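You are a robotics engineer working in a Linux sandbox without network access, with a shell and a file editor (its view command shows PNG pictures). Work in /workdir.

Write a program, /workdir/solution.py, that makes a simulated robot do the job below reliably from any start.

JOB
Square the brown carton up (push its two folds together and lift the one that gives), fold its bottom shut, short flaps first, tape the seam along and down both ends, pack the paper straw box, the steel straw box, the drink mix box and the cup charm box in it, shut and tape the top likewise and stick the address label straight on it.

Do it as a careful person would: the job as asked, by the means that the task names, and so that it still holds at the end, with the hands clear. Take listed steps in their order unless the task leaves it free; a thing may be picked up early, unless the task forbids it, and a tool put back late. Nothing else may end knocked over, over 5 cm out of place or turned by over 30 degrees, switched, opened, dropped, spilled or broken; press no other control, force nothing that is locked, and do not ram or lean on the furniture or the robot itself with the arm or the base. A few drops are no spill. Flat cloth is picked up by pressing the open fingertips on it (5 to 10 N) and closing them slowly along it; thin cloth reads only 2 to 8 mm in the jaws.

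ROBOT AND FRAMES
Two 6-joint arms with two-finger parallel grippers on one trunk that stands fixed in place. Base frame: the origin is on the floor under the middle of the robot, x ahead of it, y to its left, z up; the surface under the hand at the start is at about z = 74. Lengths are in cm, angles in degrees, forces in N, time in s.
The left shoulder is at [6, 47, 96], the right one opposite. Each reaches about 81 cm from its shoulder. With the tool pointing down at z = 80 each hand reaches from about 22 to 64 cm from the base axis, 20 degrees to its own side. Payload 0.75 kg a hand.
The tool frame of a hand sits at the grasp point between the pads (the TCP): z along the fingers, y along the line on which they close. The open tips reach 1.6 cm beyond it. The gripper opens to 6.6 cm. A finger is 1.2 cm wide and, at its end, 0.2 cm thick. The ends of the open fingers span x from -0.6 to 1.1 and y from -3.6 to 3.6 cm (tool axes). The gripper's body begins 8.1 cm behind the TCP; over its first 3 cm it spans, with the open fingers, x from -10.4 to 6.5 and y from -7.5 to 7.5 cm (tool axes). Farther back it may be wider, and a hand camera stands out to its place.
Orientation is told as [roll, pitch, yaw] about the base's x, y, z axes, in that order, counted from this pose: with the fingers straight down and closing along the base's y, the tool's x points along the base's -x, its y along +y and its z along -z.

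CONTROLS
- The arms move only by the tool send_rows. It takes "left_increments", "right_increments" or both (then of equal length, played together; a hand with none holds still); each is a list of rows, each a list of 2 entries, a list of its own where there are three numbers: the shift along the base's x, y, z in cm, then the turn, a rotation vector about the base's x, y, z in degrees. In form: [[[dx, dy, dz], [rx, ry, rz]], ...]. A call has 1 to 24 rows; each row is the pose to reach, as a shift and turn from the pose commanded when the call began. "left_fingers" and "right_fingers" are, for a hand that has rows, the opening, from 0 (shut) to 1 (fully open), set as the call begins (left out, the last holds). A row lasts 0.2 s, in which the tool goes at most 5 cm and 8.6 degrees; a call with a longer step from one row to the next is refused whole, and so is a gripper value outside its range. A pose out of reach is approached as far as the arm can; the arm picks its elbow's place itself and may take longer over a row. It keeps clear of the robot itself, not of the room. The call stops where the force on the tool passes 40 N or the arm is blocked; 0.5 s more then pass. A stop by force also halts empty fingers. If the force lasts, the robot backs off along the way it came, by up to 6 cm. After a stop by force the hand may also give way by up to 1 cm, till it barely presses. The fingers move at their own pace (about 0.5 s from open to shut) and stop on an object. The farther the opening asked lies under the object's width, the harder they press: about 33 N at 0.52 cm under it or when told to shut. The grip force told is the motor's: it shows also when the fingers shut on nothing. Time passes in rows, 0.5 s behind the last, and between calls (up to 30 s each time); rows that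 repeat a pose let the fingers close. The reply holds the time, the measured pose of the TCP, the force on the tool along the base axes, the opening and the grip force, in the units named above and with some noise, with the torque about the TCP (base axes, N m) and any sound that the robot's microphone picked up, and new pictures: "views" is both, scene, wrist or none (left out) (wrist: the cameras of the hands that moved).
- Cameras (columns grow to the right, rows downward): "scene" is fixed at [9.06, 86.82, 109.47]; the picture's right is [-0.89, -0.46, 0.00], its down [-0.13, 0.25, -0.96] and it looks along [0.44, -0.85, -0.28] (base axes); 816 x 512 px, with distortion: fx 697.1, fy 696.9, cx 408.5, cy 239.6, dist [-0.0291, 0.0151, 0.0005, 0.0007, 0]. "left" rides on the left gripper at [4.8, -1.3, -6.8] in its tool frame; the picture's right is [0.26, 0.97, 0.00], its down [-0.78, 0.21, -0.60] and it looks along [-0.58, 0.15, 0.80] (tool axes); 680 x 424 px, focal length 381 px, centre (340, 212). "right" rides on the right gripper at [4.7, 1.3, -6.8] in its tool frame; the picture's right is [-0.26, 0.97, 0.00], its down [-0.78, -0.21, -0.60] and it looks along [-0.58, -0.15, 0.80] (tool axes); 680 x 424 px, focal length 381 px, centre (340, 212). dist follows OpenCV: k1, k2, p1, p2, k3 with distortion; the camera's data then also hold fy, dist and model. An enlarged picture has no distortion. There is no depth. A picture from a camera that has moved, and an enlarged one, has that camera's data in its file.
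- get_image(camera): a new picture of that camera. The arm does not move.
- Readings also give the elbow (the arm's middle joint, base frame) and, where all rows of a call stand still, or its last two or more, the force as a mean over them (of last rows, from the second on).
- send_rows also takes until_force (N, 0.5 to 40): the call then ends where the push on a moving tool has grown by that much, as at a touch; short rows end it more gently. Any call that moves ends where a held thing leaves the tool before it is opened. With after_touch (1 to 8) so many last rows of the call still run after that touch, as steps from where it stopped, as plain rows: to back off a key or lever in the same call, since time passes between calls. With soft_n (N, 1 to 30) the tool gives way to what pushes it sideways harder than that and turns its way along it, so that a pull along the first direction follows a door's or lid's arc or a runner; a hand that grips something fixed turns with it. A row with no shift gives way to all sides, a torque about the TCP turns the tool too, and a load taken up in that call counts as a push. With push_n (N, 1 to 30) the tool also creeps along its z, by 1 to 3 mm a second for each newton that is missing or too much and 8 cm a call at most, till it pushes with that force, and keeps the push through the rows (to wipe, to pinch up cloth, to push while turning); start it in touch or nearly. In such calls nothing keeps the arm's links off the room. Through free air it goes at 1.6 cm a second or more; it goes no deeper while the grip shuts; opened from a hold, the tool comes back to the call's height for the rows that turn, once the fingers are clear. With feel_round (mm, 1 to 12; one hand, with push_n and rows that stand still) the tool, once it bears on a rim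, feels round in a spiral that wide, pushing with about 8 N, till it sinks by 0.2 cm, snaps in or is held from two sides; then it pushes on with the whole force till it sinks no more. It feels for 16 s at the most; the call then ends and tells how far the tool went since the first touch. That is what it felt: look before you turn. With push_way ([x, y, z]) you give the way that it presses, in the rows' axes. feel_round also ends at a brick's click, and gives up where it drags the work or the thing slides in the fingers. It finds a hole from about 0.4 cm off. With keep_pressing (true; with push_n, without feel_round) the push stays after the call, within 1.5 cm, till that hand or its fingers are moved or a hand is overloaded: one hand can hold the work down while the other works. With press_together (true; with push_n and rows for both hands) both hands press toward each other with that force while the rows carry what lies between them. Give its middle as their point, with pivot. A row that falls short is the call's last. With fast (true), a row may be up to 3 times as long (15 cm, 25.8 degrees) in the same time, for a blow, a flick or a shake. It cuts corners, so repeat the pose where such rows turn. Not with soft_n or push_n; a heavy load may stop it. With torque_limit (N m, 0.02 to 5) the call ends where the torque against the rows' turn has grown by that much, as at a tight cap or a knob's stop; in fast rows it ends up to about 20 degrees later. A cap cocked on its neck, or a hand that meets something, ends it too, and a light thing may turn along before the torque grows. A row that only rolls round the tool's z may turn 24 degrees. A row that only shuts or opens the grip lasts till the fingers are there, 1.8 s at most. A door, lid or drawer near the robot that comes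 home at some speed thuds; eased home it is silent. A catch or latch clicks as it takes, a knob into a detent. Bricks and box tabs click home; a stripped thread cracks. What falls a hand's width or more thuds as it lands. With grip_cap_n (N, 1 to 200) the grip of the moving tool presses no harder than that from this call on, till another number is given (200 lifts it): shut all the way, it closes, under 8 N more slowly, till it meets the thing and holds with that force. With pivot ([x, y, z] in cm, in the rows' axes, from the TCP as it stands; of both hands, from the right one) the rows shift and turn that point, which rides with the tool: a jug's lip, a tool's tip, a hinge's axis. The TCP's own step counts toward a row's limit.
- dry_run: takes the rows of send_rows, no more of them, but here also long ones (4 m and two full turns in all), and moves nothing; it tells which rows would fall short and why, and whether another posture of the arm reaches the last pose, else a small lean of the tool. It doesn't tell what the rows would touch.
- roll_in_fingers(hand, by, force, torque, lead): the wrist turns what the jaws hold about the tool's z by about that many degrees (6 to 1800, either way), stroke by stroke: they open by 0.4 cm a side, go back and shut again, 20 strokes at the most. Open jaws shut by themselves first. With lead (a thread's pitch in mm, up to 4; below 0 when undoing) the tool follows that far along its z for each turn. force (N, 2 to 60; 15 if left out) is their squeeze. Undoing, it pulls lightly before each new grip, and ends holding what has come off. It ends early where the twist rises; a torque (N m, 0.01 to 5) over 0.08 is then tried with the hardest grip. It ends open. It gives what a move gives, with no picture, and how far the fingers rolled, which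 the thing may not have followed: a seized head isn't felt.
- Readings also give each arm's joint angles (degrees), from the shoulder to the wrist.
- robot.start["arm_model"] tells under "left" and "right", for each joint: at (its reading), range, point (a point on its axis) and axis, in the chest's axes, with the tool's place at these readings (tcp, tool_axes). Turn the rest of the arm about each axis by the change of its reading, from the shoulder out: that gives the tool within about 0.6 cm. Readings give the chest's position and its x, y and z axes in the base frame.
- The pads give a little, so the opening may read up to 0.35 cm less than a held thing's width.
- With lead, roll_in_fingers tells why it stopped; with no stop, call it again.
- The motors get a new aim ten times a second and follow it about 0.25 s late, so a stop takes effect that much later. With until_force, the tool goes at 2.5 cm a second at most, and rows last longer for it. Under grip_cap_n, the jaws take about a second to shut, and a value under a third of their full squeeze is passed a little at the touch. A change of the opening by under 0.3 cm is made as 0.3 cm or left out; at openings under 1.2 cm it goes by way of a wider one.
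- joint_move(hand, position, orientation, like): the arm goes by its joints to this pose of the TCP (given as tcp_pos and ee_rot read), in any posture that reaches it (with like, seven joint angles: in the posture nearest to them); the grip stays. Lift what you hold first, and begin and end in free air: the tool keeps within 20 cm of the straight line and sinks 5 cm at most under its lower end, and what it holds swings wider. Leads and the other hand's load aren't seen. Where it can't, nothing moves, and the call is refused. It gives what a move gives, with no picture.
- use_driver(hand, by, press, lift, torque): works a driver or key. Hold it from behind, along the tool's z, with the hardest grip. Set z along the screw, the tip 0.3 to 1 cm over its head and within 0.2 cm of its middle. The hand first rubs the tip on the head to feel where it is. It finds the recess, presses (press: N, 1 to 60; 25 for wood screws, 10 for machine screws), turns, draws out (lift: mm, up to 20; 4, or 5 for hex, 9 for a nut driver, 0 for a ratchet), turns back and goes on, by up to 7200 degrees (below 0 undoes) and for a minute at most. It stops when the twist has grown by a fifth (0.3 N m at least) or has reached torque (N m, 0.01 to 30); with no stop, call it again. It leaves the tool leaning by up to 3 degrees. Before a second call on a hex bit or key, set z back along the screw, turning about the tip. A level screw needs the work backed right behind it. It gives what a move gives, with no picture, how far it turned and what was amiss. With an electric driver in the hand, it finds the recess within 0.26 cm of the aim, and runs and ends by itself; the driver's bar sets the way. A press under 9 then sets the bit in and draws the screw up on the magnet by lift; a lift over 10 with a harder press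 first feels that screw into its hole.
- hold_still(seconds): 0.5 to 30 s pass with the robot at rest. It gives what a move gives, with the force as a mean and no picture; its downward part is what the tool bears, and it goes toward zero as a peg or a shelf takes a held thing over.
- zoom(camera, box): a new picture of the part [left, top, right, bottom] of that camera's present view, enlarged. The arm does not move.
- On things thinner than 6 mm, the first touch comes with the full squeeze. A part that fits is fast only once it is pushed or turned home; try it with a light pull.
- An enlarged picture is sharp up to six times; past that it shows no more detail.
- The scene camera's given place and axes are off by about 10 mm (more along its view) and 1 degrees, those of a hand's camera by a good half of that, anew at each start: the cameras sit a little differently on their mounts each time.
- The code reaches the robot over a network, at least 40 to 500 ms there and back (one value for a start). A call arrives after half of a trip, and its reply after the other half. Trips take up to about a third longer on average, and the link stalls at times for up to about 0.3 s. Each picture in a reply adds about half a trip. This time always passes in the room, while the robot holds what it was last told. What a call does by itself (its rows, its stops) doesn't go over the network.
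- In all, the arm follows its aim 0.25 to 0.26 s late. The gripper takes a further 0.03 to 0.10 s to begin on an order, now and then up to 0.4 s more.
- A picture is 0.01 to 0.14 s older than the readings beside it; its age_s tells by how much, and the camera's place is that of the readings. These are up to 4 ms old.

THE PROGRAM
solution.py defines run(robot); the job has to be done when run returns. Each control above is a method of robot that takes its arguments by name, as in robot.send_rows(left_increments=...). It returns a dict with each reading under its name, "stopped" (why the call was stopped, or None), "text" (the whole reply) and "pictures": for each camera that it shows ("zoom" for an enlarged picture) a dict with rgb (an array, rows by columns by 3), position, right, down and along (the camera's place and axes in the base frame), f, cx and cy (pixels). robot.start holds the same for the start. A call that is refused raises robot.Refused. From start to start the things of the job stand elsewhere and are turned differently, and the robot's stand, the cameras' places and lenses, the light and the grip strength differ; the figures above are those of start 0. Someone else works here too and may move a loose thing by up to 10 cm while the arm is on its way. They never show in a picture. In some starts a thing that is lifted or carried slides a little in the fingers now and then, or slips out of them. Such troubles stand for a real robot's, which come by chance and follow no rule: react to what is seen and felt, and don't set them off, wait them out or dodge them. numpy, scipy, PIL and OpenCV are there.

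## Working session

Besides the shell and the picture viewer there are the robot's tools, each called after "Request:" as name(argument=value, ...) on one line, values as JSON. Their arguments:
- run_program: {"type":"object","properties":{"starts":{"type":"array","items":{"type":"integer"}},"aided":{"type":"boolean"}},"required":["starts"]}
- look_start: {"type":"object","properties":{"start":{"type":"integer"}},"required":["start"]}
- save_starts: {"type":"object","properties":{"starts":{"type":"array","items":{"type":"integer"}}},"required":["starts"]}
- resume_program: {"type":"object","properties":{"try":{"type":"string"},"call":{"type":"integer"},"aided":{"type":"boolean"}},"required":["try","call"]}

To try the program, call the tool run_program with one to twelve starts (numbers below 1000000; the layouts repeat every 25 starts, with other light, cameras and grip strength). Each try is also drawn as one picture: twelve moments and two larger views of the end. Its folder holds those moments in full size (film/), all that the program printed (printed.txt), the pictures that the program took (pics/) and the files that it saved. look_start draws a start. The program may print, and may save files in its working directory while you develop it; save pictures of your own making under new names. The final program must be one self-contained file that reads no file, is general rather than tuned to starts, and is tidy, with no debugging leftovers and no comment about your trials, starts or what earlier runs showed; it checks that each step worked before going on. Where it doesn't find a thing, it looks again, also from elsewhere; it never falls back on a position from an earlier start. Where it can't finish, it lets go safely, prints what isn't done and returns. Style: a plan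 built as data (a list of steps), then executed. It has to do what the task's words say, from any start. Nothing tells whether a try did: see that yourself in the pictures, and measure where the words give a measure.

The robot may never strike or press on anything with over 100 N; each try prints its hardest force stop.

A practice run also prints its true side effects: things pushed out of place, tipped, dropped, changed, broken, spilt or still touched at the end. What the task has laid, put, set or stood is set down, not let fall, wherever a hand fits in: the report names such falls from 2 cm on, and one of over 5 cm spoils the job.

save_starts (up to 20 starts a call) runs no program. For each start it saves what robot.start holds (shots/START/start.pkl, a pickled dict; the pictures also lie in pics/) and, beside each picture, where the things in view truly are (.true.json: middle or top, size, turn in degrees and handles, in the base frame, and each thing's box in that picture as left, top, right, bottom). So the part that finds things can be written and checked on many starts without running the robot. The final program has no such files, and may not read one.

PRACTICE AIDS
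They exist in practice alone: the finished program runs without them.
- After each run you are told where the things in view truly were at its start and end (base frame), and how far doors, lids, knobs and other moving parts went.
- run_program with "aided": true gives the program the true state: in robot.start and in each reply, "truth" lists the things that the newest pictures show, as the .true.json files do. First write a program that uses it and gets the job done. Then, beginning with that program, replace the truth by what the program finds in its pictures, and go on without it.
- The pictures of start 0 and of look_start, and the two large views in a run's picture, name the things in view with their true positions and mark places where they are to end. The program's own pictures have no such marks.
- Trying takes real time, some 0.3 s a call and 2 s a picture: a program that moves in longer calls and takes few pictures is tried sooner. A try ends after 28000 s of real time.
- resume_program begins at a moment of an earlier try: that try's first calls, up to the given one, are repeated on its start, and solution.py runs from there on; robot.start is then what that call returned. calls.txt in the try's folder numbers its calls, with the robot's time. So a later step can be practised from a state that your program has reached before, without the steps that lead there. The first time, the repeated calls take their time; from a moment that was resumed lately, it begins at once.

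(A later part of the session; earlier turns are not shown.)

```bash
cd /workdir; cat dev/p8_pack.py dev/p5_job.py; cat dev/devlib.py dev/all.py dev/b.sh dev/dg.sh
```

```text
# ---------------------------------------------------------------- packing

# Where each box goes across the carton, the hand's roll, and the box that it lies on. The ends stay low for the flaps.
STOWAGE = {"paper straw box": (-2.7, 9, None), "steel straw box": (2.7, -9, None),
           "drink mix box": (3.2, -12, "steel straw box"), "cup charm box": (-3.0, 10, "paper straw box")}
CARTON_FLOOR = TABLE + 0.72


class Packing(Taping):
    """The steps that fill the carton."""

    def turn_over(self):
        """Lift the carton between the open hands, roll it round its length and set it on its taped bottom.

        The fingertips hold only while they stand nearly square to the end walls.
        """
        def clamp(at, roll, room=0.0, force=0):
            rolled, tilt = at @ Pose(r=turn(Y, -roll)), np.interp(roll, [0, 50, 130, 180], [9, 0, 0, -4])
            return {hand: Push(rolled @ at_tip(vec(0, side * (END + room), -1.9), lean(-side * Y, 90 - tilt, Z)),
                               -side * force * at.r[:, 1]) for hand, side in SIDE.items()}

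        def carry(legs, **pace):
            rig.move(**{hand: [clamp(*leg, force=25)[hand] for leg in legs] for hand in HANDS}, **pace)

        rig = self.rig
        if self.carton.pose.r[2, 2] > 0.9:
            return
        self.slide_carton(max(self.carton.pose.p[1], self.gun.p[1] + 36))
        goal = Pose((37, min(0, self.goods_edge - 28), TABLE + TOP))
        rolls = [(goal + np.interp(roll, [60, 120, 180], [13.5, 11, 4.5]) * Z, roll) for roll in range(0, 181, 15)]
        self.approach(lambda: {hand: [clamp(self.carton.upright() + 14 * Z, 0, 5)[hand]] + [clamp(*leg)[hand] for leg in rolls]
                               for hand in HANDS}, dict(left=FULL_GAP, right=FULL_GAP))
        at = self.carton.upright()
        rig.move(**clamp(at + 1.5 * Z, 0, 2), rest=1)
        rig.settle(*HANDS)
        rig.move(**clamp(at, 0, 0.3), step=1)
        carry([(at, 0)], rest=2)
        carry([(at + 5.5 * Z, 0), *rolls, (goal + 1.5 * Z, 180)], step=1.5, spin=5)
        carry([(goal - 0.1 * Z, 180)], step=0.7, rest=2)
        rig.move(**clamp(goal, 180), rest=1)
        rig.move(**clamp(goal + Z, 180, 2), step=1)
        rig.move(**clamp(goal + 16 * Z, 180, 4))
        self.set_carton(self.carton.moved(goal @ Pose(r=turn(Y, 180)) @ at.inv() @ self.carton.pose))
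        self.find_carton()

    def splay_flaps(self):
        """Bend the long top flaps outward, both at once, so that the hand fits between them."""
        def push(hand, angle):
            side = SIDE[hand] * self.carton.upright().r[:, 1]
            return at_tip(self.carton.flap(walls[hand], "top", angle) @ vec(0, 0.6, 5), lean(-side, 29))

        def both(angles, back=0):
            return {hand: [push(hand, angle) @ Pose(-back * Z) for angle in angles] for hand in HANDS}

        self.slide_carton(np.clip(self.goods_edge - 18, -2, 0), 2.5)
        rig, walls = self.rig, dict(zip(HANDS, self.carton.sides()[2:]))
        flaps = [(wall, "top") for wall in LONG]
        first = max(self.carton.flaps[flap] for flap in flaps) + 22
        self.approach(self.over_ends, dict(left=0, right=0))
        rig.move(**both([first], 8))
        rig.move(**both([first]), rest=1)
        rig.settle(*HANDS)
        rig.move(**both(np.linspace(first, -112, 16)), step=1.5, rest=15)
        rig.move(**both(range(-105, -20, 10)), step=2)
        rig.move(**both([-25], 10))
        self.set_carton(self.carton.bent(dict.fromkeys(flaps, -50)))
        self.find_carton(flaps)
        if max(self.carton.flaps[flap] for flap in flaps) > -42:
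            raise Trouble("a long flap has sprung back")

    def stowed(self, name):
        """The pose in which a box is let go in the carton."""
        across, roll, under = STOWAGE[name]
        height = CARTON_FLOOR + (self.sizes[under][2] if under else 0) + self.sizes[name][2] / 2 + 0.2
        return self.carton.upright() @ Pose((across, 0, height - self.carton.pose.p[2]), turn(Y, roll) @ turn(Z, -90))

    def box_grasp(self, name):
        return at_tip((self.sizes[name][2] / 2 - 1.5) * Z, lean(X, 11))

    def take_box(self, name):
        rig, size = self.rig, GOODS[name][0]
        self.eyes.look("right", self.carton.pose.p, 55, 52, 48)
        if name in self.lost:
            fallen = self.find_fallen(name, "left", partial(goods_blocks, name, size))
            on_side = abs(fallen.r[2, 1]) > abs(fallen.r[2, 2])
            up, along = fallen.r[:, 1 if on_side else 2], fallen.r[:, 0] * np.sign(fallen.r[0, 0])
            self.goods[name], self.sizes[name] = Pose(fallen.p, aim(up * np.sign(up[2]), along)), size[[0, 2, 1]] if on_side else size
        size = self.sizes[name]
        box = self.goods[name] = self.hover("left", partial(goods_blocks, name, size), self.goods[name],
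                                            lambda at: level(at.p, at.yaw) @ at_tip(vec(-7.5, 0, 13), lean(X, 0)), partial(self.find_box, name))
        room = box.p[1] - self.carton.pose.p[1] - END - 9  # beside the hand's body, which leans away if there is none
        grasp = (box @ self.box_grasp(name)).turned(turn(box.r[:, 0], np.clip(6 * room, -16, 0)), box @ (size * vec(0, 0.5, -0.5)))
        rig.move(left=grasp + 3.5 * Z, rest=1, gaps=dict(left=size[1] + 1.9))
        rig.settle("left")
        rig.move(left=grasp, step=1.5, rest=1)
        rig.grip(rows=8, left=0, grip_cap_n=12)
        if abs(rig.left.gap - size[1]) > 0.6:
            self.lost[name] = box.p
            raise Trouble(f"the {name} is not between the fingers")
        self.held = name

    def stow_box(self, name):
        """Set the box into the carton, rolled a little toward the middle so that the hand clears the wall."""
        def stowed(height=0.0):
            return self.stowed(name) @ Pose(height * Z) @ self.box_grasp(name)

        def above():
            return self.carton.upright() @ level((-1, 1, TOP + FLAP + 2 + size[2] / 2), -90) @ self.box_grasp(name)

        rig, size = self.rig, self.sizes[name]
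        rig.move(left=[rig.left.goal + 5 * Z, Pose((*rig.left.goal.p[:2], above().p[2]), rig.left.goal.r), above()], step=3, rest=1)
        if not self.carton_is_there():
            rig.move(left=above(), step=3, rest=1)
        rig.move(left=[stowed(8), stowed(4)], step=2, rest=1)
        rig.settle("left")
        rig.move(left=stowed(), step=1, rest=1)
        print('  gap', rig.left.gap, (rig.left.pose.p - stowed().p).round(1))  # DEV
        self.held = None
        rig.grip(left=size[1] + 0.6, grip_cap_n=200)
        rig.move(left=[stowed(2), stowed(8), above()], step=2, rest=1)

    def return_box(self):
        """Set the box that the hand carries down where it was taken."""
        rig, grasp = self.rig, self.goods[self.held] @ self.box_grasp(self.held)
        rig.move(left=[Pose((*grasp.p[:2], rig.left.goal.p[2]), grasp.r), grasp + 3 * Z], step=3, rest=1)
        rig.move(left=grasp, step=1, rest=1)
        self.held = None
        rig.grip(left=rig.left.gap + 1.5, grip_cap_n=200)
        rig.move(left=rig.lifted(rig.left, grasp), step=2)

    def check_packed(self, name):
        near, blocks_at = self.stowed(name), partial(goods_blocks, name, self.sizes[name])
        for sight, reach, swing in [((-90, 80, 32), 3, 8), ((-120, 68, 34), 7, 90), ((-60, 68, 34), 7, 90), ((-100, 60, 36), 3, 8)]:
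            view = self.eyes.look("left", near.p, *sight)
            found, _, support = place([view], blocks_at, level(near.p - 0.2 * Z, near.yaw), reach, swing)
            dbg(name, pose=found, support=support, views=[view], built=[(view.camera, blocks_at(found))])  # DEV
            if support > 0.3 and np.all(np.abs(self.carton.upright().inv() @ found.p)[:2] < vec(WIDTH, LENGTH) / 2 - 1):
                return
        raise Trouble(f"the {name} is not seen in the carton")


# ---------------------------------------------------------------- keeping track of the things

class Bench:
    """What is known of the things on the table, and how it is found out."""

    def __init__(self, robot):
        self.rig = Rig(robot)
        self.eyes = Eyes(self.rig)
        self.carton = self.gun = self.gun_home = self.label = None
        self.held = None  # the name of what is being carried
        self.lost = {}  # for each thing that has slipped out, where that happened
        self.hold, self.droop = None, 0.0  # how the gun or the label hangs in the right hand
        self.goods, self.goods_edge = {}, np.inf  # where the boxes were last seen, and how far to the left they begin
        self.sizes = {name: size for name, (size, _) in GOODS.items()}  # as they lie

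    def search(self, what, hand, blocks_at, pose, sights, reach, swing, least=0.6):
        """Look for a thing from one (heading, dip, distance) after another, till one picture shows it well or two agree."""
        doubtful = []
        for sight in sights:
            view = self.eyes.look(hand, pose.p, *sight)
            found, _, support = place([view], blocks_at, pose, reach, swing)
            dbg(what, pose=found, support=support, views=[view], built=[(view.camera, blocks_at(found))])  # DEV
            if support > least or support > least / 2 and any(np.all(found.gap(other) < vec(1, 5)) for other in doubtful):
                return found
            doubtful += [found] * int(support > least / 2)
        raise Trouble(f"the {what} was not found")

    def find_fallen(self, what, hand, blocks_at):
        """Find a thing that has slipped out, however it lies."""
        views, target = [], vec(*self.lost[what][:2], TABLE + 3)
        for sights in ([(0, 72, 44), (-50, 55, 44), (50, 55, 44)], [(-90, 50, 38), (90, 50, 38)], [(0, 45, 50), (25, 80, 52)]):
            views += [self.eyes.look(hand, target, *sight) for sight in sights]
            found, support = locate(views, blocks_at, target)
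            dbg(what, pose=found, support=support, views=views, built=[(v.camera, blocks_at(found)) for v in views], up=found.r[2])  # DEV
            if support > (0.65 if len(views) < 5 else 0.42):
                del self.lost[what]
                return found
            target[:2] += np.clip(found.p[:2] - target[:2], -12, 12)
        raise Trouble(f"the {what} has slipped out and was not found")

    def calibrate(self):
        self.rig.travel(**PARK, gaps=dict(left=FULL_GAP, right=FULL_GAP))
        sights = [(-50, 62, 50), (-70, 55, 52), (-30, 55, 52)]
        rough = self.search("flat carton", "left", lambda pose: flat_carton(pose).blocks(), level((46, -7, TABLE), 0),
                            sights, 20, 36, least=0.25)
        self.carton = flat_carton(self.eyes.calibrate(rough))

    def survey(self):
        middle = self.carton.pose.p
        self.label = self.find_label(level((middle[0] + 9, middle[1] - 24, FEEDER_TOP), 0))
        self.rig.right_limit = self.label.p[1] - 44
        self.gun = self.find_gun(level((self.label.p[0] - 9, self.label.p[1] - 17, TABLE + GUN_REST), 0))
        self.rig.travel(right=PARK["right"])
        for name, (size, _) in GOODS.items():
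            self.goods[name] = self.find_box(name, level((middle[0], middle[1] + 40, TRAY_FLOOR + size[2] / 2), 0))
        self.goods_edge = min(pose.p[1] for pose in self.goods.values())
        self.rig.travel(left=PARK["left"])

    def find_label(self, near):
        sights = [(20, 70, 36), (0, 55, 34), (50, 60, 38)]
        return self.search("label", "right", label_blocks, near, sights, 14, 30)

    def find_gun(self, near):
        sights = [(0, 78, 38), (-30, 60, 38), (30, 60, 42)]
        return self.search("tape gun", "right", gun_model(near), near, sights, 14, 36, least=0.67)

    def find_box(self, name, near):
        sights = [(0, 72, 36), (-45, 58, 36), (45, 58, 36), (0, 50, 40), (-80, 66, 34)]
        return self.search(name, "left", partial(goods_blocks, name, self.sizes[name]), near, sights, 18, 36, least=0.55)

    def hover(self, hand, blocks_at, pose, standoff, find):
        """Bring the open hand to its standoff at a thing, which may be moved meanwhile, and return the thing's pose."""
        for _ in range(3):
            self.rig.travel(**{hand: standoff(pose)}, gaps={hand: FULL_GAP})
            view = self.eyes.shoot(hand)
            found, _, support = place([view], blocks_at, pose, 11, 6)
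            dbg('hover', pose=found, support=support, views=[view], built=[(view.camera, blocks_at(found))])  # DEV
            if support > 0.35 and np.all(pose.gap(found) < vec(1.5, 6)):
                return found
            before, pose = pose, find(pose)
            if np.all(before.gap(pose) < vec(0.7, 4)):
                self.rig.travel(**{hand: standoff(pose)})
                return pose
        raise Trouble("a thing does not stay where it is")

    def set_carton(self, carton):
        self.carton = carton
        self.rig.ceiling = max(FEEDER_TOP, *((b.pose @ (CORNERS * b.half))[:, 2].max() for b in carton.blocks())) + 2.5

    def find_carton(self, loose=(), hands=HANDS):
        """Look at the carton from both sides, and from elsewhere while the pictures leave doubt."""
        guesses = [(self.carton, 3, 8), (self.carton, 12, 30)]
        if abs(self.carton.pose.r[2, 2]) < 0.5:
            guesses += [(self.carton.opened(opening), 8, 18) for opening in (2, 25, 40, 55, 70, 85)]
        best, views = (None, 0), []
        for heading, dip in [(55, 52), (30, 62), (80, 45)]:
            for hand in hands:
                views.append(self.eyes.look(hand, self.carton.pose.p, -SIDE[hand] * heading, dip, 48))
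            for guess in guesses:
                best = max(best, fit_carton(views, *guess, loose), key=lambda fit: fit[1])
                sure = best[1] > (0.47 if np.all(self.carton.pose.gap(best[0].pose) < vec(2, 6)) else 0.6)
                if sure:
                    break
            dbg('carton', carton=best[0], support=best[1], views=views, built=[(v.camera, best[0].blocks()) for v in views])  # DEV
            if sure:
                break
        if best[1] < 0.38:
            raise Trouble("the carton was not found")
        self.set_carton(best[0])

    def carton_is_there(self):
        """A glance from where the hands stand. If the carton has been moved, it is looked for anew."""
        free = [hand for hand in HANDS if self.rig.arms[hand].gap > FULL_GAP - 0.5]
        views = [self.eyes.shoot(hand) for hand in free]
        for reach, enough in ((0, 0.4), (11, 0.25)):
            carton, support = fit_carton(views, self.carton, reach, 0)
            dbg('glance', carton=carton, support=support, views=views, built=[(v.camera, carton.blocks()) for v in views])  # DEV
            if support > enough and np.all(self.carton.pose.gap(carton.pose) < vec(1.2, 4)):
                return True
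        self.find_carton(hands=free)
        return False

    def approach(self, standoffs, gaps):
        """Bring the hands to the poses that standoffs() gives for the carton, which may be moved meanwhile."""
        for _ in range(3):
            before, goals = self.carton.pose, standoffs()
            self.rig.travel(**goals, gaps={hand: FULL_GAP for hand in goals})
            if self.carton_is_there():
                break
            if np.all(before.gap(self.carton.pose) < vec(1, 4)):
                self.rig.travel(**standoffs())
                break
        else:
            raise Trouble("the carton does not stay where it is")
        self.rig.grip(rows=2, **gaps)

import pickle, base64, sys, time, io, traceback
np.set_printoptions(precision=2, suppress=True, linewidth=200)
DEV={'truth':{},'n':0,'pics':0}
_print=print
def print(*a,**k):
    if DEV.get('tofile'):
        with open('log.txt','a') as f: _print(*a,**k,file=f)
        if a and str(a[0]).startswith(('Not done','The job')): _print(*a)
    else: _print(*a,**k)
def T(o): return {t['name'].replace('brown carton ',''):t for t in o.get('truth',[])}
class Tap:
    def __init__(s,robot,n=0): s.r=robot; DEV['n']=n; s.start=robot.start; s.Refused=robot.Refused; DEV['truth'].update(T(robot.start)); DEV['scene']=DEV.get('scene') or {k:v for k,v in robot.start.get('pictures',{}).get('scene',{}).items() if k!='rgb'}; DEV['robot']=s
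    def __getattr__(s,name):
        f=getattr(s.r,name)
        def call(**kw):
            DEV['n']+=1; o=f(**kw); DEV['last']=o
            if DEV.get('tofile') and 'left_tcp_pos' in o and name!='get_image':
                fr=sys._getframe(1); who=[]
                while fr and len(who)<2:
                    if fr.f_code.co_name not in('play','move','grip','<lambda>','do_stage','run'): who.append(f'{fr.f_code.co_name}:{fr.f_lineno}')
                    fr=fr.f_back
                with open('trace.txt','a') as g: _print(DEV['n'],name[:4],*who,*[f"| {np.round(o[h+'_tcp_pos'],1)} F{np.round(o[h+'_contact_force']).astype(int)} g{o[h+'_finger_gap']}" for h in HANDS],*[l[:60] for l in o['text'].splitlines() if l.startswith(('heard','stopped'))],file=g)
            if o.get('truth'): DEV['truth'].update(T(o)); DEV['seen']=o
            for l in o['text'].split('\n'):
                if name in('send_rows','hold_still','joint_move') and not l.startswith(('time','left_','right_','chest','stops so')) and 'joints allow' not in l and not l.startswith('heard: rip'): print(f"   >> #{DEV['n']}",l[:200])
            return o
        return call
def zoom_at(P,size):
    p=DEV['scene']; d=np.array(P,float)-p['position']; z=d@p['along']; u,v=p['cx']+p['f']*(d@p['right'])/z,p['cy']+p['f']*(d@p['down'])/z; H,W=512,816
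    r=min(size/2*p['f']/z,W/2-1); rh=r*H/W; u=np.clip(u,r,W-r); v=np.clip(v,rh,H-rh)
    return DEV['robot'].zoom(camera='scene',box=[int(u-r),int(v-rh),int(u+r),int(v+rh)])
def st(b,tag='',hands=HANDS):
    s=f"{tag} #{DEV['n']}"
    for h in hands:
        a=b.arms[h]; s+=f" | {h[0]} p={a.pose.p.round(1)} e={(a.pose.p-a.goal.p).round(1)} er={np.round(turn_vector(a.pose.r@a.goal.r.T),0)} g={a.gap} m={joint_margin(a.joints):.0f}"
    print(s)
def ck(job,name):
    r=job.rig.robot; job.rig.robot=None; f=io.BytesIO()
    class P(pickle.Pickler):
        def persistent_id(s,o):
            if isinstance(o,type) and globals().get(o.__name__) is o and o.__module__==__name__: return o.__name__
    P(f).dump((job,DEV['scene'])); pickle.dump((DEV['n'],DEV.get('stage'),f.getvalue()),open(f'ck_{name}.pkl','wb')); job.rig.robot=r
RESUME=AFTER=None
def begin(robot):
    if RESUME is None: return Job(Tap(robot))
    n,DEV['skip_to'],s=pickle.loads(base64.b64decode(RESUME))
    class U(pickle.Unpickler):
        def persistent_load(s,n): return globals()[n]
    job,DEV['scene']=U(io.BytesIO(s)).load(); job.rig.robot=Tap(robot,n); vars(job).setdefault('lost',{}); vars(job).setdefault('sizes',{k:v[0] for k,v in GOODS.items()}); job.held={'gun':'tape gun'}.get(job.held,job.held); job.rig.note(robot.start); return job
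def overlay(view,camera,blocks,text=''):
    im=cv2.resize(view.rgb,None,fx=1.5,fy=1.5); im[cv2.resize(view.clear,None,fx=1.5,fy=1.5)<.5]//=2
    m=view.edge_matches(blocks,camera,3)
    if len(m[0]):
        for p,t,s in zip(camera.project(block_points(blocks,m[0],m[1])),m[4],m[5]):
            cv2.circle(im,(int(1.5*p[0]+.75),int(1.5*p[1]+.75)),2,(255,0,0) if t<.2 else (0,255,0) if s else (0,255,255),-1)
    cv2.putText(im,text,(6,28),0,.9,(255,255,0),2); return im
def gun_true(t,near,ty=None):
    c=np.array(t['centre']); h=np.array(t['handles'][0])
    def f(w):
        R=turn(w)@near.r; tl=np.degrees(np.arccos(np.clip(R[2,2],-1,1)))
        return np.r_[(c+R@vec(-9.35,-1.83,0.05)-h)/.05,(tl-t['tilt'])/.4,wrap(atand(R[1,0],R[0,0])-t['yaw'])*np.hypot(R[0,0],R[1,0])/.5*(abs(R[2,0])<.9),w/100,(0 if ty is None else (R[:,2]@ty)/.03)]
    return Pose(c,turn(optimize.least_squares(f,np.zeros(3)+.01).x)@near.r)
def carton_true(t,prior):
    fl=dict(prior.flaps); th=prior.opening
    for w in WALLS:
        for e in ENDS:
            if f'{w} {e} flap' in t: fl[w,e]=t[f'{w} {e} flap']['now']
    for w in ('left','right','back'):
        if f'{w} wall' in t: th=t[f'{w} wall']['now'] if w!='back' else 180-t[f'{w} wall']['now']
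    def mk(x): return Carton(Pose(prior.pose.p+x[:3],turn(x[3:6])@prior.pose.r),th,fl)
    def f(x):
        c=mk(x); r=[x*1e-3]
        if 'brown carton' in t: r.append(c.wall('front').p-t['brown carton']['centre'])
        for w in WALLS:
            if f'{w} wall' in t: r.append(c.wall(w).p-t[f'{w} wall']['centre'])
            for e in ENDS:
                d=t.get(f'{w} {e} flap')
                if d: F=c.flap(w,e); r+=[F.p-d['pivot'],F@vec(0,0,3.5)-d['centre']]
        return np.concatenate(r)
    s=optimize.least_squares(f,np.zeros(6)); c=mk(s.x); c.err=np.abs(s.fun).max(); return c
def cs(c):
    return f"p={c.pose.p.round(1)} yaw={c.pose.yaw:.0f} ez={c.pose.r[2,2]:.2f} o={c.opening:.0f} "+' '.join(e[0]+'='+','.join(str(round(c.flaps[w,e])) for w in WALLS) for e in ENDS if any(abs(c.flaps[w,e])>2 for w in WALLS))
def see(prior,tag='',size=55):
    t=T(zoom_at(prior.pose.p,size))
    if t: c=carton_true(t,prior); print('  true',tag,f"#{DEV['n']}",cs(c)); return c
NAMES={'label':'address label','tape gun':'red tape gun'}
def dbg(tag,views=(),built=(),pose=None,carton=None,support=0,**kw):
    s=f"{tag} #{DEV['n']} sup={support:.2f}"
    if pose is not None:
        s+=f" p={pose.p.round(1)} yaw={pose.yaw:.1f}"; t=DEV['truth'].get(NAMES.get(tag,tag))
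        if t: s+=f"  err={(pose.p-t['centre']).round(1)} {wrap(pose.yaw-t['yaw'],90):.1f}"
    if carton is not None:
        s+=' '+cs(carton)
        if DEV.get('seen') and DEV['seen'] is DEV['last']:
            c=carton_true(T(DEV['seen']),carton); s+=f" ERR={(carton.pose.p-c.pose.p).round(1)}{turn_vector(carton.pose.r@c.pose.r.T).round(0)} o{carton.opening-c.opening:.0f} "+' '.join(f'{k[0][0]}{k[1][0]}{carton.flaps[k]-v:.0f}' for k,v in c.flaps.items() if abs(carton.flaps[k]-v)>4)
    if 'doubt' in kw: n=kw.pop('numbers'); d=kw.pop('doubt'); s+=f"\n  L{n[:12].round(1)} R{n[12:24].round(1)}\n  doubt {d[[0,1,2,6,7,8,9,10]]} {d[[12,13,14,18,19,20,21,22]]}"
    if not (DEV.get('quiet') and support>DEV['quiet'] and tag!='carton'): print(s,*[f'{k}={v}' for k,v in kw.items()])
    if views and tag!='cal': pickle.dump(([(cv2.imencode('.png',v.rgb)[1],v.camera.pose.p,v.camera.pose.r,v.white) for v in views],DEV['truth'],T(DEV.get('seen',{}))),open(f"v{DEV['n']:04d}_{tag.split()[0]}.pkl",'wb'))
    for v,b in zip(views,built):
        DEV['pics']+=1; cv2.imwrite(f"v{DEV['n']:04d}_{DEV['pics']:03d}_{tag.split()[0]}.jpg",overlay(v,*b,f"#{DEV['n']} {tag} {support:.2f}")[:,:,::-1])
def ik(h,p): q,m=best_posture(h,p if isinstance(p,list) else [p]); return q.round(),round(m)
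def steps(j,*names):
    names=[n if isinstance(n,tuple) else (n,) for n in names]; keys=['_'.join(map(str,n)).replace(' ','') for n in names]
    for n in names[keys.index(AFTER)+1 if AFTER in keys else 0:]:
        print('==',*n)
        try: getattr(j,n[0])(*n[1:])
        except Trouble as e: print('TROUBLE',e); see(j.carton,'end'); return False
        ck(j,'_'.join(map(str,n)).replace(' ',''))
    return True
def trace(j,chunk=99,size=55,extra=None):
    old=getattr(Rig,'_play',Rig.play); Rig._play=old; state={'c':j.carton}
    if not chunk: Rig.play=old; return
    def play(s,paths,gaps=None,**k):
        n=max(map(len,paths.values())); fr=sys._getframe(2); name=fr.f_code.co_name
        if name in('travel','settle','flip_wrist'): return old(s,paths,gaps,**k)
        for a in range(0,n,chunk):
            r=old(s,{h:p[a:a+chunk] for h,p in paths.items()},gaps,**k)
            if extra: extra(f'L{fr.f_lineno}')
            else: state['c']=see(state['c'],f'{name[:5]}{fr.f_lineno}',size) or state['c']
            if r: return r
    Rig.play=play
def gsee(j,tag='',size=45):
    if not DEV.get('gsee'): return
    a=j.rig.right; g=a.pose@j.hold.inv(); t=T(zoom_at(g.p,size))
    if 'red tape gun' not in t: print(tag,'gun unseen'); return
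    e=gun_true(t['red tape gun'],g,a.pose.r[:,1]); h=e.inv()@a.pose; c=carton_true(t,j.carton) if any('wall' in k for k in t) else j.carton; u=c.upright().inv()
    print(f"  gun {tag} #{DEV['n']} hold={h.p.round(1)} b={atand(h.r[0,2],-h.r[2,2]):.1f} flex={-57*h.r[0,1]:.0f} roller true={(u@(e@GUN_ROLLER)).round(1)} est={(j.carton.upright().inv()@(g@GUN_ROLLER)).round(1)} steer={57*(u.r@e.r[:,2])[1]:.1f} g={a.gap} m={joint_margin(a.joints):.0f} c={(c.pose.p-j.carton.pose.p).round(1)[:2]} f={[round(c.flaps[w,e]) for e in ENDS for w in LONG]}")
    return h

def lsee(j,tag='',size=26,at=None):
    if not DEV.get('lsee',1): return
    a=j.rig.right; o=zoom_at(a.pose@(4*Z) if at is None else at,size); t=T(o).get('address label'); u=j.carton.upright().inv()
    cv2.imwrite(f"l{DEV['n']:04d}_{tag}.jpg",o['pictures']['zoom']['rgb'][:,:,::-1])
    print(f"  label {tag} #{DEV['n']} g={a.gap} tip={(a.pose@(TIP*Z)).round(1)} {j.rig.heard[-20:]}",t and {k:v for k,v in t.items() if k not in('name','box')}); j.rig.heard=''

def dev_stage(name):
    DEV['stage']=name
    if DEV.get('skip_to') and DEV['skip_to']!=name: return True
    if DEV.get('stop_at') and name.startswith(DEV['stop_at']): DEV['stopped']=True
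    return DEV.get('stopped')
def dev_step(j,name,args):
    if DEV.get('skip_to'):
        if AFTER.split('_',1)[1].replace('pack','take_box').replace('check_take_boxed','check_packed')!=name: return True
        DEV['skip_to']=None
    ck(j,f"{DEV['n']:04d}_{name}"); print('==',name,*args,f"#{DEV['n']} cpu={time.process_time():.0f}")
    if DEV.get('hook'): DEV['hook'](j,name,args)
def dev_trouble(j,e):
    print('TROUBLE',f"#{DEV['n']}",e)
    if j.carton:
        o=zoom_at(j.carton.pose.p,70); cv2.imwrite(f"x{DEV['n']:04d}_trouble.jpg",o['pictures']['zoom']['rgb'][:,:,::-1])
        if any('wall' in k for k in T(o)): print('  true',cs(carton_true(T(o),j.carton)))
DEV['quiet']=0.; DEV['tofile']=1
#!/bin/bash
# usage: b.sh exp.py [try ckname]
cd /workdir
cat $(ls dev/p[0-9]*.py) dev/devlib.py | sed 's/undone = Job(robot)/undone = begin(robot)/' > solution.py
if [ -n "$2" ]; then python3 - <<P >> solution.py
import base64,pickle,sys
d=open('runs/$2/ck_$3.pkl','rb').read(); print('RESUME=%r; AFTER="$3"'%base64.b64encode(d)); print('resume $2 call',pickle.loads(d)[0],file=sys.stderr)
P
fi
cat dev/$1 >> solution.py; python3 -m py_compile solution.py; date
#!/bin/bash
# digest of runs: troubles, stops, odd sounds
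cd /workdir
for d in runs/$1*; do echo "--- $d: $(tail -1 $d/printed.txt)"; awk '/^==/{s=$2" "$3" "$4} /TROUBLE|>> #/{ if ($0 !~ /heard: (rip, )*snap(, rip)*$/) print "  ["s"] " substr($0,1,150)}' $d/log.txt; done
```

```bash
cd /workdir; cat dev/p1_rig.py dev/p3_things.py
```

```text
# ---------------------------------------------------------------- moving the arms

JOINT_FRICTION = vec(0.23, 0.68, 0.46, 0.18, 0.14, 0.39)  # degrees by which each joint trails its aim
JOINT_SAG = np.array([[0, 0.026, 0.024, 0, 0, 0],  # degrees per cm of lever: of the wrist,
                      [0, 0, 0.01, 0.014, 0.02, 0],  # of the hand's length
                      [0, 0, 0, 0, 0.28, 0.35]])  # and of the tool's x axis
JOINT_GIVE = vec(0.21, 0.21, 0.21, 1.0, 1.0, 1.0)  # degrees per N m
FULL_GAP = 6.6
TIP = 1.6  # the fingertips reach this far beyond the TCP
FLANK = 21  # degrees by which the fingers widen on the side away from the camera
HAND_OUTLINE = np.array([[0, 3.6, TIP], [0, -3.6, TIP], [6.5, 0, -7], [-10.5, 0, -11], [0, 7.5, -8], [0, -7.5, -8],
                         [0, 0, -24]])


class Trouble(Exception):
    """A step has not worked."""


def sag(hand, joints):
    """The angles by which the aims have to lead for the arm to bear its own weight."""
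    def heights(q):
        pose = forward(hand, q)
        return vec(pose.p[2] - HAND_LENGTH * pose.r[2, 2], HAND_LENGTH * pose.r[2, 2], pose.r[2, 0])

    levers = (np.array([heights(joints + step) for step in np.eye(6)]) - heights(joints)) / np.radians(1)
    return (JOINT_SAG * levers.T).sum(axis=0)


def give(hand, joints, point, force):
    """The angles by which the joints yield to a force on a point of the tool."""
    def place(q):
        return forward(hand, q) @ point

    levers = (np.array([place(joints + step) for step in np.eye(6)]) - place(joints)) / np.radians(1) / 100
    return JOINT_GIVE * (levers @ force)


def at_tip(point, axes):
    """The tool pose that has its fingertips at `point`."""
    return Pose(point - TIP * axes[:, 2], axes)


class Push(Pose):
    """A tool pose in which a point of the tool presses with a force."""

    def __init__(self, pose, force, point=TIP * Z):
        super().__init__(pose.p, pose.r)
        self.force, self.point = np.array(force, float), point


def between(a, b, share):
    """The goal part way from one goal to another."""
    pushes = [goal for goal in (a, b) if isinstance(goal, Push)]
    if not pushes:
        return a.toward(b, share)
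    first, last = (getattr(goal, "force", np.zeros(3)) for goal in (a, b))
    return Push(a.toward(b, share), first + share * (last - first), pushes[-1].point)


def sweep(hand, joints, hold, first, last, rows=16):
    """Tool poses that carry a held thing's middle along a straight line while the wrist joints turn evenly."""
    start, end = inverse(hand, first @ hold, joints), inverse(hand, last @ hold, EASY_POSTURE)
    poses = []
    for share in np.linspace(0, 1, rows + 1):
        q, wanted = start + share * (end - start), first.p + share * (last.p - first.p)
        q[:3] = optimize.least_squares(lambda arm: forward(hand, vec(*arm, *q[3:])) @ hold.inv().p - wanted, q[:3]).x
        poses.append(forward(hand, q))
    return poses


def read_pose(reply, hand):
    rot = Rotation.from_euler("xyz", reply[hand + "_ee_rot"], degrees=True).as_matrix()
    return Pose(reply[hand + "_tcp_pos"], rot @ TOOL_DOWN)


def camera_pose(picture):
    axes = np.column_stack([picture["right"], picture["down"], picture["along"]])
    return Pose(picture["position"], Rotation.from_matrix(axes).as_matrix())


class Arm:
    """Where one hand truly is and is meant to be, and the command that brings the soft joints there."""

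    def __init__(self, name, start):
        self.name = name
        self.error = np.zeros(6)  # true joint angles less the read ones
        self.mount = read_pose(start, name).inv() @ camera_pose(start["pictures"][name])
        self.mount_error = Pose()
        self.load = None  # the point of the tool at which a held thing weighs, and its weight
        self.outline = HAND_OUTLINE
        self.read(start)
        self.stand()
        self.sent = Pose(forward(name, self.joints + sag(name, self.joints)).p, TOOL_DOWN)

    def read(self, reply):
        name = self.name
        self.read_joints = inverse(name, read_pose(reply, name), np.delete(reply[name + "_joint angles"], 2))
        self.gap = reply[name + "_finger_gap"]

    @property
    def pose(self):
        return forward(self.name, self.read_joints + self.error)

    def stand(self):
        """Take the present pose as the goal, as the robot does after a stop."""
        self.joints, self.goal = self.read_joints + self.error, self.pose
        self.lag, self.trim, self.lead = np.zeros(6), np.zeros(6), np.zeros(6)
        self.sent = forward(self.name, self.read_joints)

    def calibrate(self, numbers):
        self.joints = self.joints + numbers[6:] - self.error
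        self.mount_error, self.error = Pose(numbers[:3], turn(numbers[3:6])), numbers[6:]
        self.goal = forward(self.name, self.joints)

    def command_for(self, goal):
        joints = inverse(self.name, goal, self.joints)
        self.lag = np.clip(self.lag + 3 * (joints - self.joints), -JOINT_FRICTION, JOINT_FRICTION)
        self.joints, self.goal = joints, goal
        self.lead = self.lag + self.trim + sag(self.name, joints)
        if self.load:
            self.lead -= give(self.name, joints, self.load[0], -Z * self.load[1])
        if isinstance(goal, Push):
            self.lead += give(self.name, joints, goal.point, goal.force)
        return forward(self.name, np.clip(joints - self.error + self.lead, JOINT_LOW + 1, JOINT_HIGH - 1))


class Rig:
    """The two arms, moved by poses."""

    right_limit = -66.0  # the hands keep this side of the wall at the table's right end

    def __init__(self, robot):
        self.robot = robot
        self.arms = {hand: Arm(hand, robot.start) for hand in HANDS}
        self.left, self.right = self.arms["left"], self.arms["right"]
        self.ceiling = TABLE + 10  # the hands travel above this height
        self.heard = ""  # DEV

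    def in_reach(self, hand, pose):
        """Whether the arm can stand there with room to spare, clear of the trunk and the wall."""
        wrist = pose @ vec(0, 0, -HAND_LENGTH)
        return (np.linalg.norm(wrist - SHOULDER[hand]) < 58 and wrist[0] > np.interp(wrist[2], [100, 112], [21, 13])
                and np.linalg.norm((wrist - SHOULDER[hand])[:2]) > 15 and (pose @ HAND_OUTLINE)[:, 1].min() > self.right_limit)

    def note(self, reply):
        for hand, arm in self.arms.items():
            if hand + "_tcp_pos" in reply:
                arm.read(reply)
        self.heard += "".join(line for line in reply["text"].splitlines() if line.startswith("heard"))  # DEV
        return reply

    def play(self, paths, gaps=None, **options):
        """Send lists of goal poses, one for each row. Returns why the call was stopped, or None."""
        commands = self.within_row_limits({h: [self.arms[h].command_for(g) for g in path] for h, path in paths.items()})
        fingers = {h + "_fingers": float(np.clip(g / FULL_GAP, 0, 1)) for h, g in (gaps or {}).items()}
        for first in range(0, max(map(len, commands.values())), 22):
            rows = {}
            for hand, poses in commands.items():
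                arm, part = self.arms[hand], poses[first:first + 22]
                rows[hand + "_increments"] = [
                    [(c.p - arm.sent.p).tolist(), turn_vector(c.r @ arm.sent.r.T).tolist()] for c in part]
                arm.sent = part[-1]
            reply = self.note(self.robot.send_rows(**rows, **fingers, **options))
            for hand in commands:
                arm = self.arms[hand]
                if reply["stopped"]:
                    arm.stand()
                elif re.search(rf"{hand} hand out of reach.*\b{len(part)}\b", reply["text"]):
                    arm.sent = forward(hand, arm.read_joints + arm.lead)
            if reply["stopped"]:
                return reply["stopped"]
        for hand in commands:
            arm = self.arms[hand]
            arm.joints = inverse(hand, arm.goal, arm.read_joints)
        return None

    def within_row_limits(self, commands):
        """Split rows that are too long."""
        out = {h: [self.arms[h].sent] for h in commands}
        for row in zip(*commands.values()):
            last = {h: out[h][-1] for h in commands}
            parts = 1 + int(max(np.max(last[h].gap(c) / vec(4.8, 8.0)) for h, c in zip(commands, row)))
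            for hand, pose in zip(commands, row):
                out[hand] += [last[hand].toward(pose, (k + 1) / parts) for k in range(parts)]
        return {h: poses[1:] for h, poses in out.items()}

    def move(self, left=None, right=None, step=4.0, spin=7.0, rest=0, gaps=None, **options):
        """Go straight to a pose, or through a list of them; `step` cm and `spin` degrees a row at most."""
        ways = {h: w if isinstance(w, list) else [w] for h, w in zip(HANDS, (left, right)) if w is not None}
        for hand in gaps or {}:
            ways.setdefault(hand, [self.arms[hand].goal])
        paths = {h: [self.arms[h].goal] for h in ways}
        for leg in range(max(map(len, ways.values()))):
            ends = {h: (paths[h][-1], w[min(leg, len(w) - 1)]) for h, w in ways.items()}
            rows = 1 + int(max(np.max(a.gap(b) / vec(step, spin)) for a, b in ends.values()) - 1e-6)
            rise = max(np.linalg.norm(getattr(b, "force", 0) - getattr(a, "force", 0)) for a, b in ends.values())
            rows = max(rows, int(rise / 4))
            for hand, (a, b) in ends.items():
                paths[hand] += [between(a, b, (k + 1) / rows) for k in range(rows)]
        stopped = self.play({h: p[1:] + p[-1:] * rest for h, p in paths.items()}, gaps, **options)
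        if stopped and "until_force" not in options:
            raise Trouble(f"a move was stopped: {stopped}")
        return stopped

    def travel(self, left=None, right=None, gaps=None):
        """Go joint by joint, above the ceiling, to a pose or to the first of a list in a posture that suits all."""
        ways = {}
        for hand, goal in zip(HANDS, (left, right)):
            if goal is not None:
                arm = self.arms[hand]
                joints = best_posture(hand, goal if isinstance(goal, list) else [goal], arm.joints)[0]
                if joints[4] * arm.joints[4] < 150:
                    self.flip_wrist(arm, joints)
                ways[hand], arm.trim = (arm.joints, joints), np.zeros(6)
        rows = 1 + int(max(np.abs(b - a).max() for a, b in ways.values()) / 6)
        paths = {}
        for hand, (a, b) in ways.items():
            poses = [forward(hand, a + (b - a) * k / rows) for k in range(rows + 1)]
            paths[hand] = [self.lifted(self.arms[hand], pose) for pose in poses] + poses[-1:]
        self.move(**paths, spin=7.7, rest=1, gaps=gaps)

    def lifted(self, arm, pose, spare=0.0):
        return pose + Z * max(0, self.ceiling + spare - (pose @ arm.outline)[:, 2].min())

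    def flip_wrist(self, arm, joints):
        """Rows cannot be trusted to lead through the straight wrist, so the arm goes by its joints: all the way, or just through."""
        self.move(**{arm.name: self.lifted(arm, arm.goal, 5)})
        for share in (1, min(1, (abs(arm.joints[4]) + 20) / (abs(arm.joints[4]) + abs(joints[4])))):
            wanted = arm.joints + share * (joints - arm.joints)
            goal = self.lifted(arm, forward(arm.name, wanted), 5)
            wanted = inverse(arm.name, goal, wanted)
            command = forward(arm.name, wanted - arm.error + sag(arm.name, wanted))
            angles = Rotation.from_matrix(command.r @ TOOL_DOWN).as_euler("xyz", degrees=True)
            try:
                reply = self.note(self.robot.joint_move(hand=arm.name, position=command.p.tolist(), orientation=angles.tolist(),
                                                        like=np.insert(wanted, 2, 0).tolist()))
            except self.robot.Refused:
                continue
            arm.stand()
            if reply["stopped"]:
                break
            arm.joints, arm.goal, arm.sent = wanted, goal, command
            return
        raise Trouble(f"the {arm.name} arm does not get its wrist turned over")

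    def settle(self, *hands, within=0.15, tries=2):
        """In free air: trim the commands until the hands stand where they are meant to."""
        for _ in range(tries):
            off = [self.arms[h] for h in hands if np.any(self.arms[h].pose.gap(self.arms[h].goal) > vec(within, 0.8))]
            if not off:
                break
            for arm in off:
                miss = np.clip(arm.joints - arm.read_joints - arm.error, -2, 2)
                arm.trim, arm.lag = arm.trim + 0.8 * miss, np.clip(arm.lag + 1.5 * miss, -JOINT_FRICTION, JOINT_FRICTION)
            self.move(**{arm.name: arm.goal for arm in off}, rest=1)

    def grip(self, rows=4, **gaps):
        options = {k: gaps.pop(k) for k in list(gaps) if k not in HANDS}
        self.move(gaps=gaps, rest=rows - 1, **options)


# ---------------------------------------------------------------- the carton

LENGTH, WIDTH, HEIGHT, FLAP, BOARD = 21.0, 14.0, 9.6, 7.0, 0.36
WALLS = ("front", "left", "back", "right")
LONG, SHORT = ("front", "back"), ("left", "right")
ENDS = {"bottom": -1, "top": 1}


class Carton:
    """The carton's own frame: x toward its left wall, y toward its back wall, z from its bottom to its top.

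    `opening` is the angle between the front and the end walls (0 flat, 90 square); flaps count from
    0 (in line with the wall) to 90 (shut).
    """

    def __init__(self, pose, opening=90.0, flaps=None):
        self.pose, self.opening = pose, opening
        self.flaps = dict(flaps or {(wall, end): 0.0 for wall in WALLS for end in ENDS})

    def wall(self, name):
        """A frame in the middle of the wall's board: x along the wall, y inward, z toward the top."""
        across = vec(-cosd(self.opening), sind(self.opening), 0)
        middle, along = {"front": (-WIDTH / 2 * across, X), "left": (LENGTH / 2 * X, across),
                         "back": (WIDTH / 2 * across, -X), "right": (-LENGTH / 2 * X, -across)}[name]
        inward = np.cross(Z, along)
        return self.pose @ Pose(middle - inward * BOARD / 2, np.column_stack([along, inward, Z]))

    def flap(self, wall, end, angle=None):
        """A frame in the middle of the flap's crease: x along it, y to the inner face, z to the free edge."""
        sign = ENDS[end]
        crease = Pose(Z * sign * (HEIGHT / 2 - (BOARD if wall in SHORT else 0)), np.diag([sign, 1, sign]))
        return self.wall(wall) @ crease @ Pose(r=turn(X, -(self.flaps[wall, end] if angle is None else angle)))

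    def blocks(self):
        parts = []
        for name in WALLS:
            wall, half = self.wall(name), (LENGTH if name in LONG else WIDTH) / 2
            parts.append(Block(wall, (-half, -BOARD / 2, -HEIGHT / 2), (half, BOARD / 2, HEIGHT / 2), "card"))
            half -= BOARD
            parts += [Block(self.flap(name, end), (-half, -BOARD / 2, 0), (half, BOARD / 2, FLAP), "card") for end in ENDS]
        return parts

    def moved(self, pose):
        return Carton(pose, self.opening, self.flaps)

    def opened(self, opening):
        """The same carton at another opening, its front wall where it was."""
        shift = vec(cosd(self.opening) - cosd(opening), sind(opening) - sind(self.opening), 0) * WIDTH / 2
        return Carton(self.pose @ Pose(shift), opening, self.flaps)

    def bent(self, flaps):
        return Carton(self.pose, self.opening, {**self.flaps, **flaps})

    def upright(self):
        """For a standing carton: the level frame in its middle with x away from the robot and y along the seam."""
        return level(self.pose.p, wrap(self.pose.yaw - 90, 180))

    def sides(self):
        """For a standing carton: the walls on the robot's left and right, the near one and the far one."""
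        return SHORT[::int(np.sign(self.pose.r[1, 0]))] + LONG[::int(np.sign(self.pose.r[0, 1]))]

    def footing(self):
        """For a carton that lies on its front wall: the level frame on the table under that wall's middle."""
        return level((*self.wall("front").p[:2], TABLE), self.pose.yaw - 90)


def fit_carton(views, known, reach, swing, loose=()):
    """Fit the carton's place and opening to pictures, and the angles of the flaps that are named as loose."""
    def model(pose, opening, *angles):
        return known.moved(pose).opened(opening).bent(dict(zip(loose, angles)))

    def blocks(*numbers):
        return model(*numbers).blocks()

    def agreement(angles):
        trusts = [view.edge_matches(blocks(pose, *angles), view.camera, 4)[4] for view in views]
        return (np.concatenate(trusts) - 0.3).sum() - 0.03 * np.abs(angles - expected).sum()

    expected = vec(known.opening, *(known.flaps[flap] for flap in loose))
    give_way = 6 if known.opening > 10 else 0.3
    pose, angles, support = place(views, lambda at, opening: blocks(at, opening, *expected[1:]), known.pose, reach, swing,
                                  expected[:1], [give_way])
    angles = vec(*angles, *expected[1:])
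    for flap in np.eye(len(angles), dtype=bool)[1:]:
        angles = max((np.where(flap, angle, angles) for angle in range(-80, 106, 5)), key=agreement)
    if loose:
        pose, angles, support = place(views, blocks, pose, 0, 0, angles, [give_way] + [6] * len(loose))
    return model(pose, *angles), support


def flat_carton(pose):
    """The folded carton whose middle lies at a level pose, its top flaps toward that pose's x."""
    return Carton(pose @ Pose((0, 0, 0.6), np.column_stack([Y, Z, X])), 2.0)


# ---------------------------------------------------------------- the tape gun, the goods and the label

GUN_ROLL, GUN_ROLLER, GUN_NOSE = vec(3.76, 1.09, 0), vec(14.05, -4.9, 0.2), vec(14.5, -5, -2.9)
GUN_REST, GUN_WEIGHT, ROLLER_RADIUS = 2.9, 4.9, 1.25
GOODS = {"steel straw box": (vec(16, 4, 2.4), "blue"), "paper straw box": (vec(16, 4, 3.2), "red"),
         "drink mix box": (vec(7, 4.5, 3.6), "orange"), "cup charm box": (vec(6, 4.5, 3), "purple")}
TRAY_FLOOR = TABLE + 0.4
LABEL, FEEDER_TOP = vec(11.4, 7.6, 0.02), TABLE + 7.5


def disc(frame, radius, low, high, colour):
    half = radius * vec(cosd(15), sind(15)) * 1.01
    return [Block(frame @ level((0, 0, 0), a), (*-half, low), (*half, high), colour) for a in range(0, 180, 30)]


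def gun_blocks(pose, roll="card"):
    """The gun lies on its side: x from the handle to the nose, y from the roller to the tape roll."""
    axle = pose @ Pose(GUN_ROLL)
    handle = Block(pose, (-15.05, -2.7, -1.6), (-2.1, -0.68, 1.6), "red")
    return [handle] + disc(axle, 5.42, -2.15, 2.65, roll) + disc(axle, 3.8, -2.25, 2.75, "red")


def hanging_gun_blocks(pose):
    """The gun with its grey side plate and the tape that runs from its roll round the roller to the blade."""
    def ribbon(first, last):
        length, heading = np.linalg.norm(last - first), atand(*(last - first)[::-1])
        return Block(pose @ level((*first, 0), heading), (0, -0.05, -2.15), (length, 0.05, 2.65), "tape")

    plate = [Block(pose, (-2.6, -3.4, -3), (7, 2, -2.35), None), Block(pose @ level((6, -0.7, 0), -28), (0, -2.2, -3), (10, 2, -2.35), None)]
    return gun_blocks(pose, "tape") + plate + [ribbon(vec(8.64, 3.44), vec(12.92, -5.44)), ribbon(vec(15, -4), vec(12.6, -2.1))]


def gun_model(pose):
    """The model that suits a gun as it lies."""
    return gun_blocks if pose.r[2, 2] > 0.9 else hanging_gun_blocks


def goods_blocks(name, size, pose):
    return [Block(pose, -size / 2, size / 2, GOODS[name][1])]


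def label_blocks(pose):
    return [Block(pose, -LABEL / 2, LABEL / 2, "white")]
```

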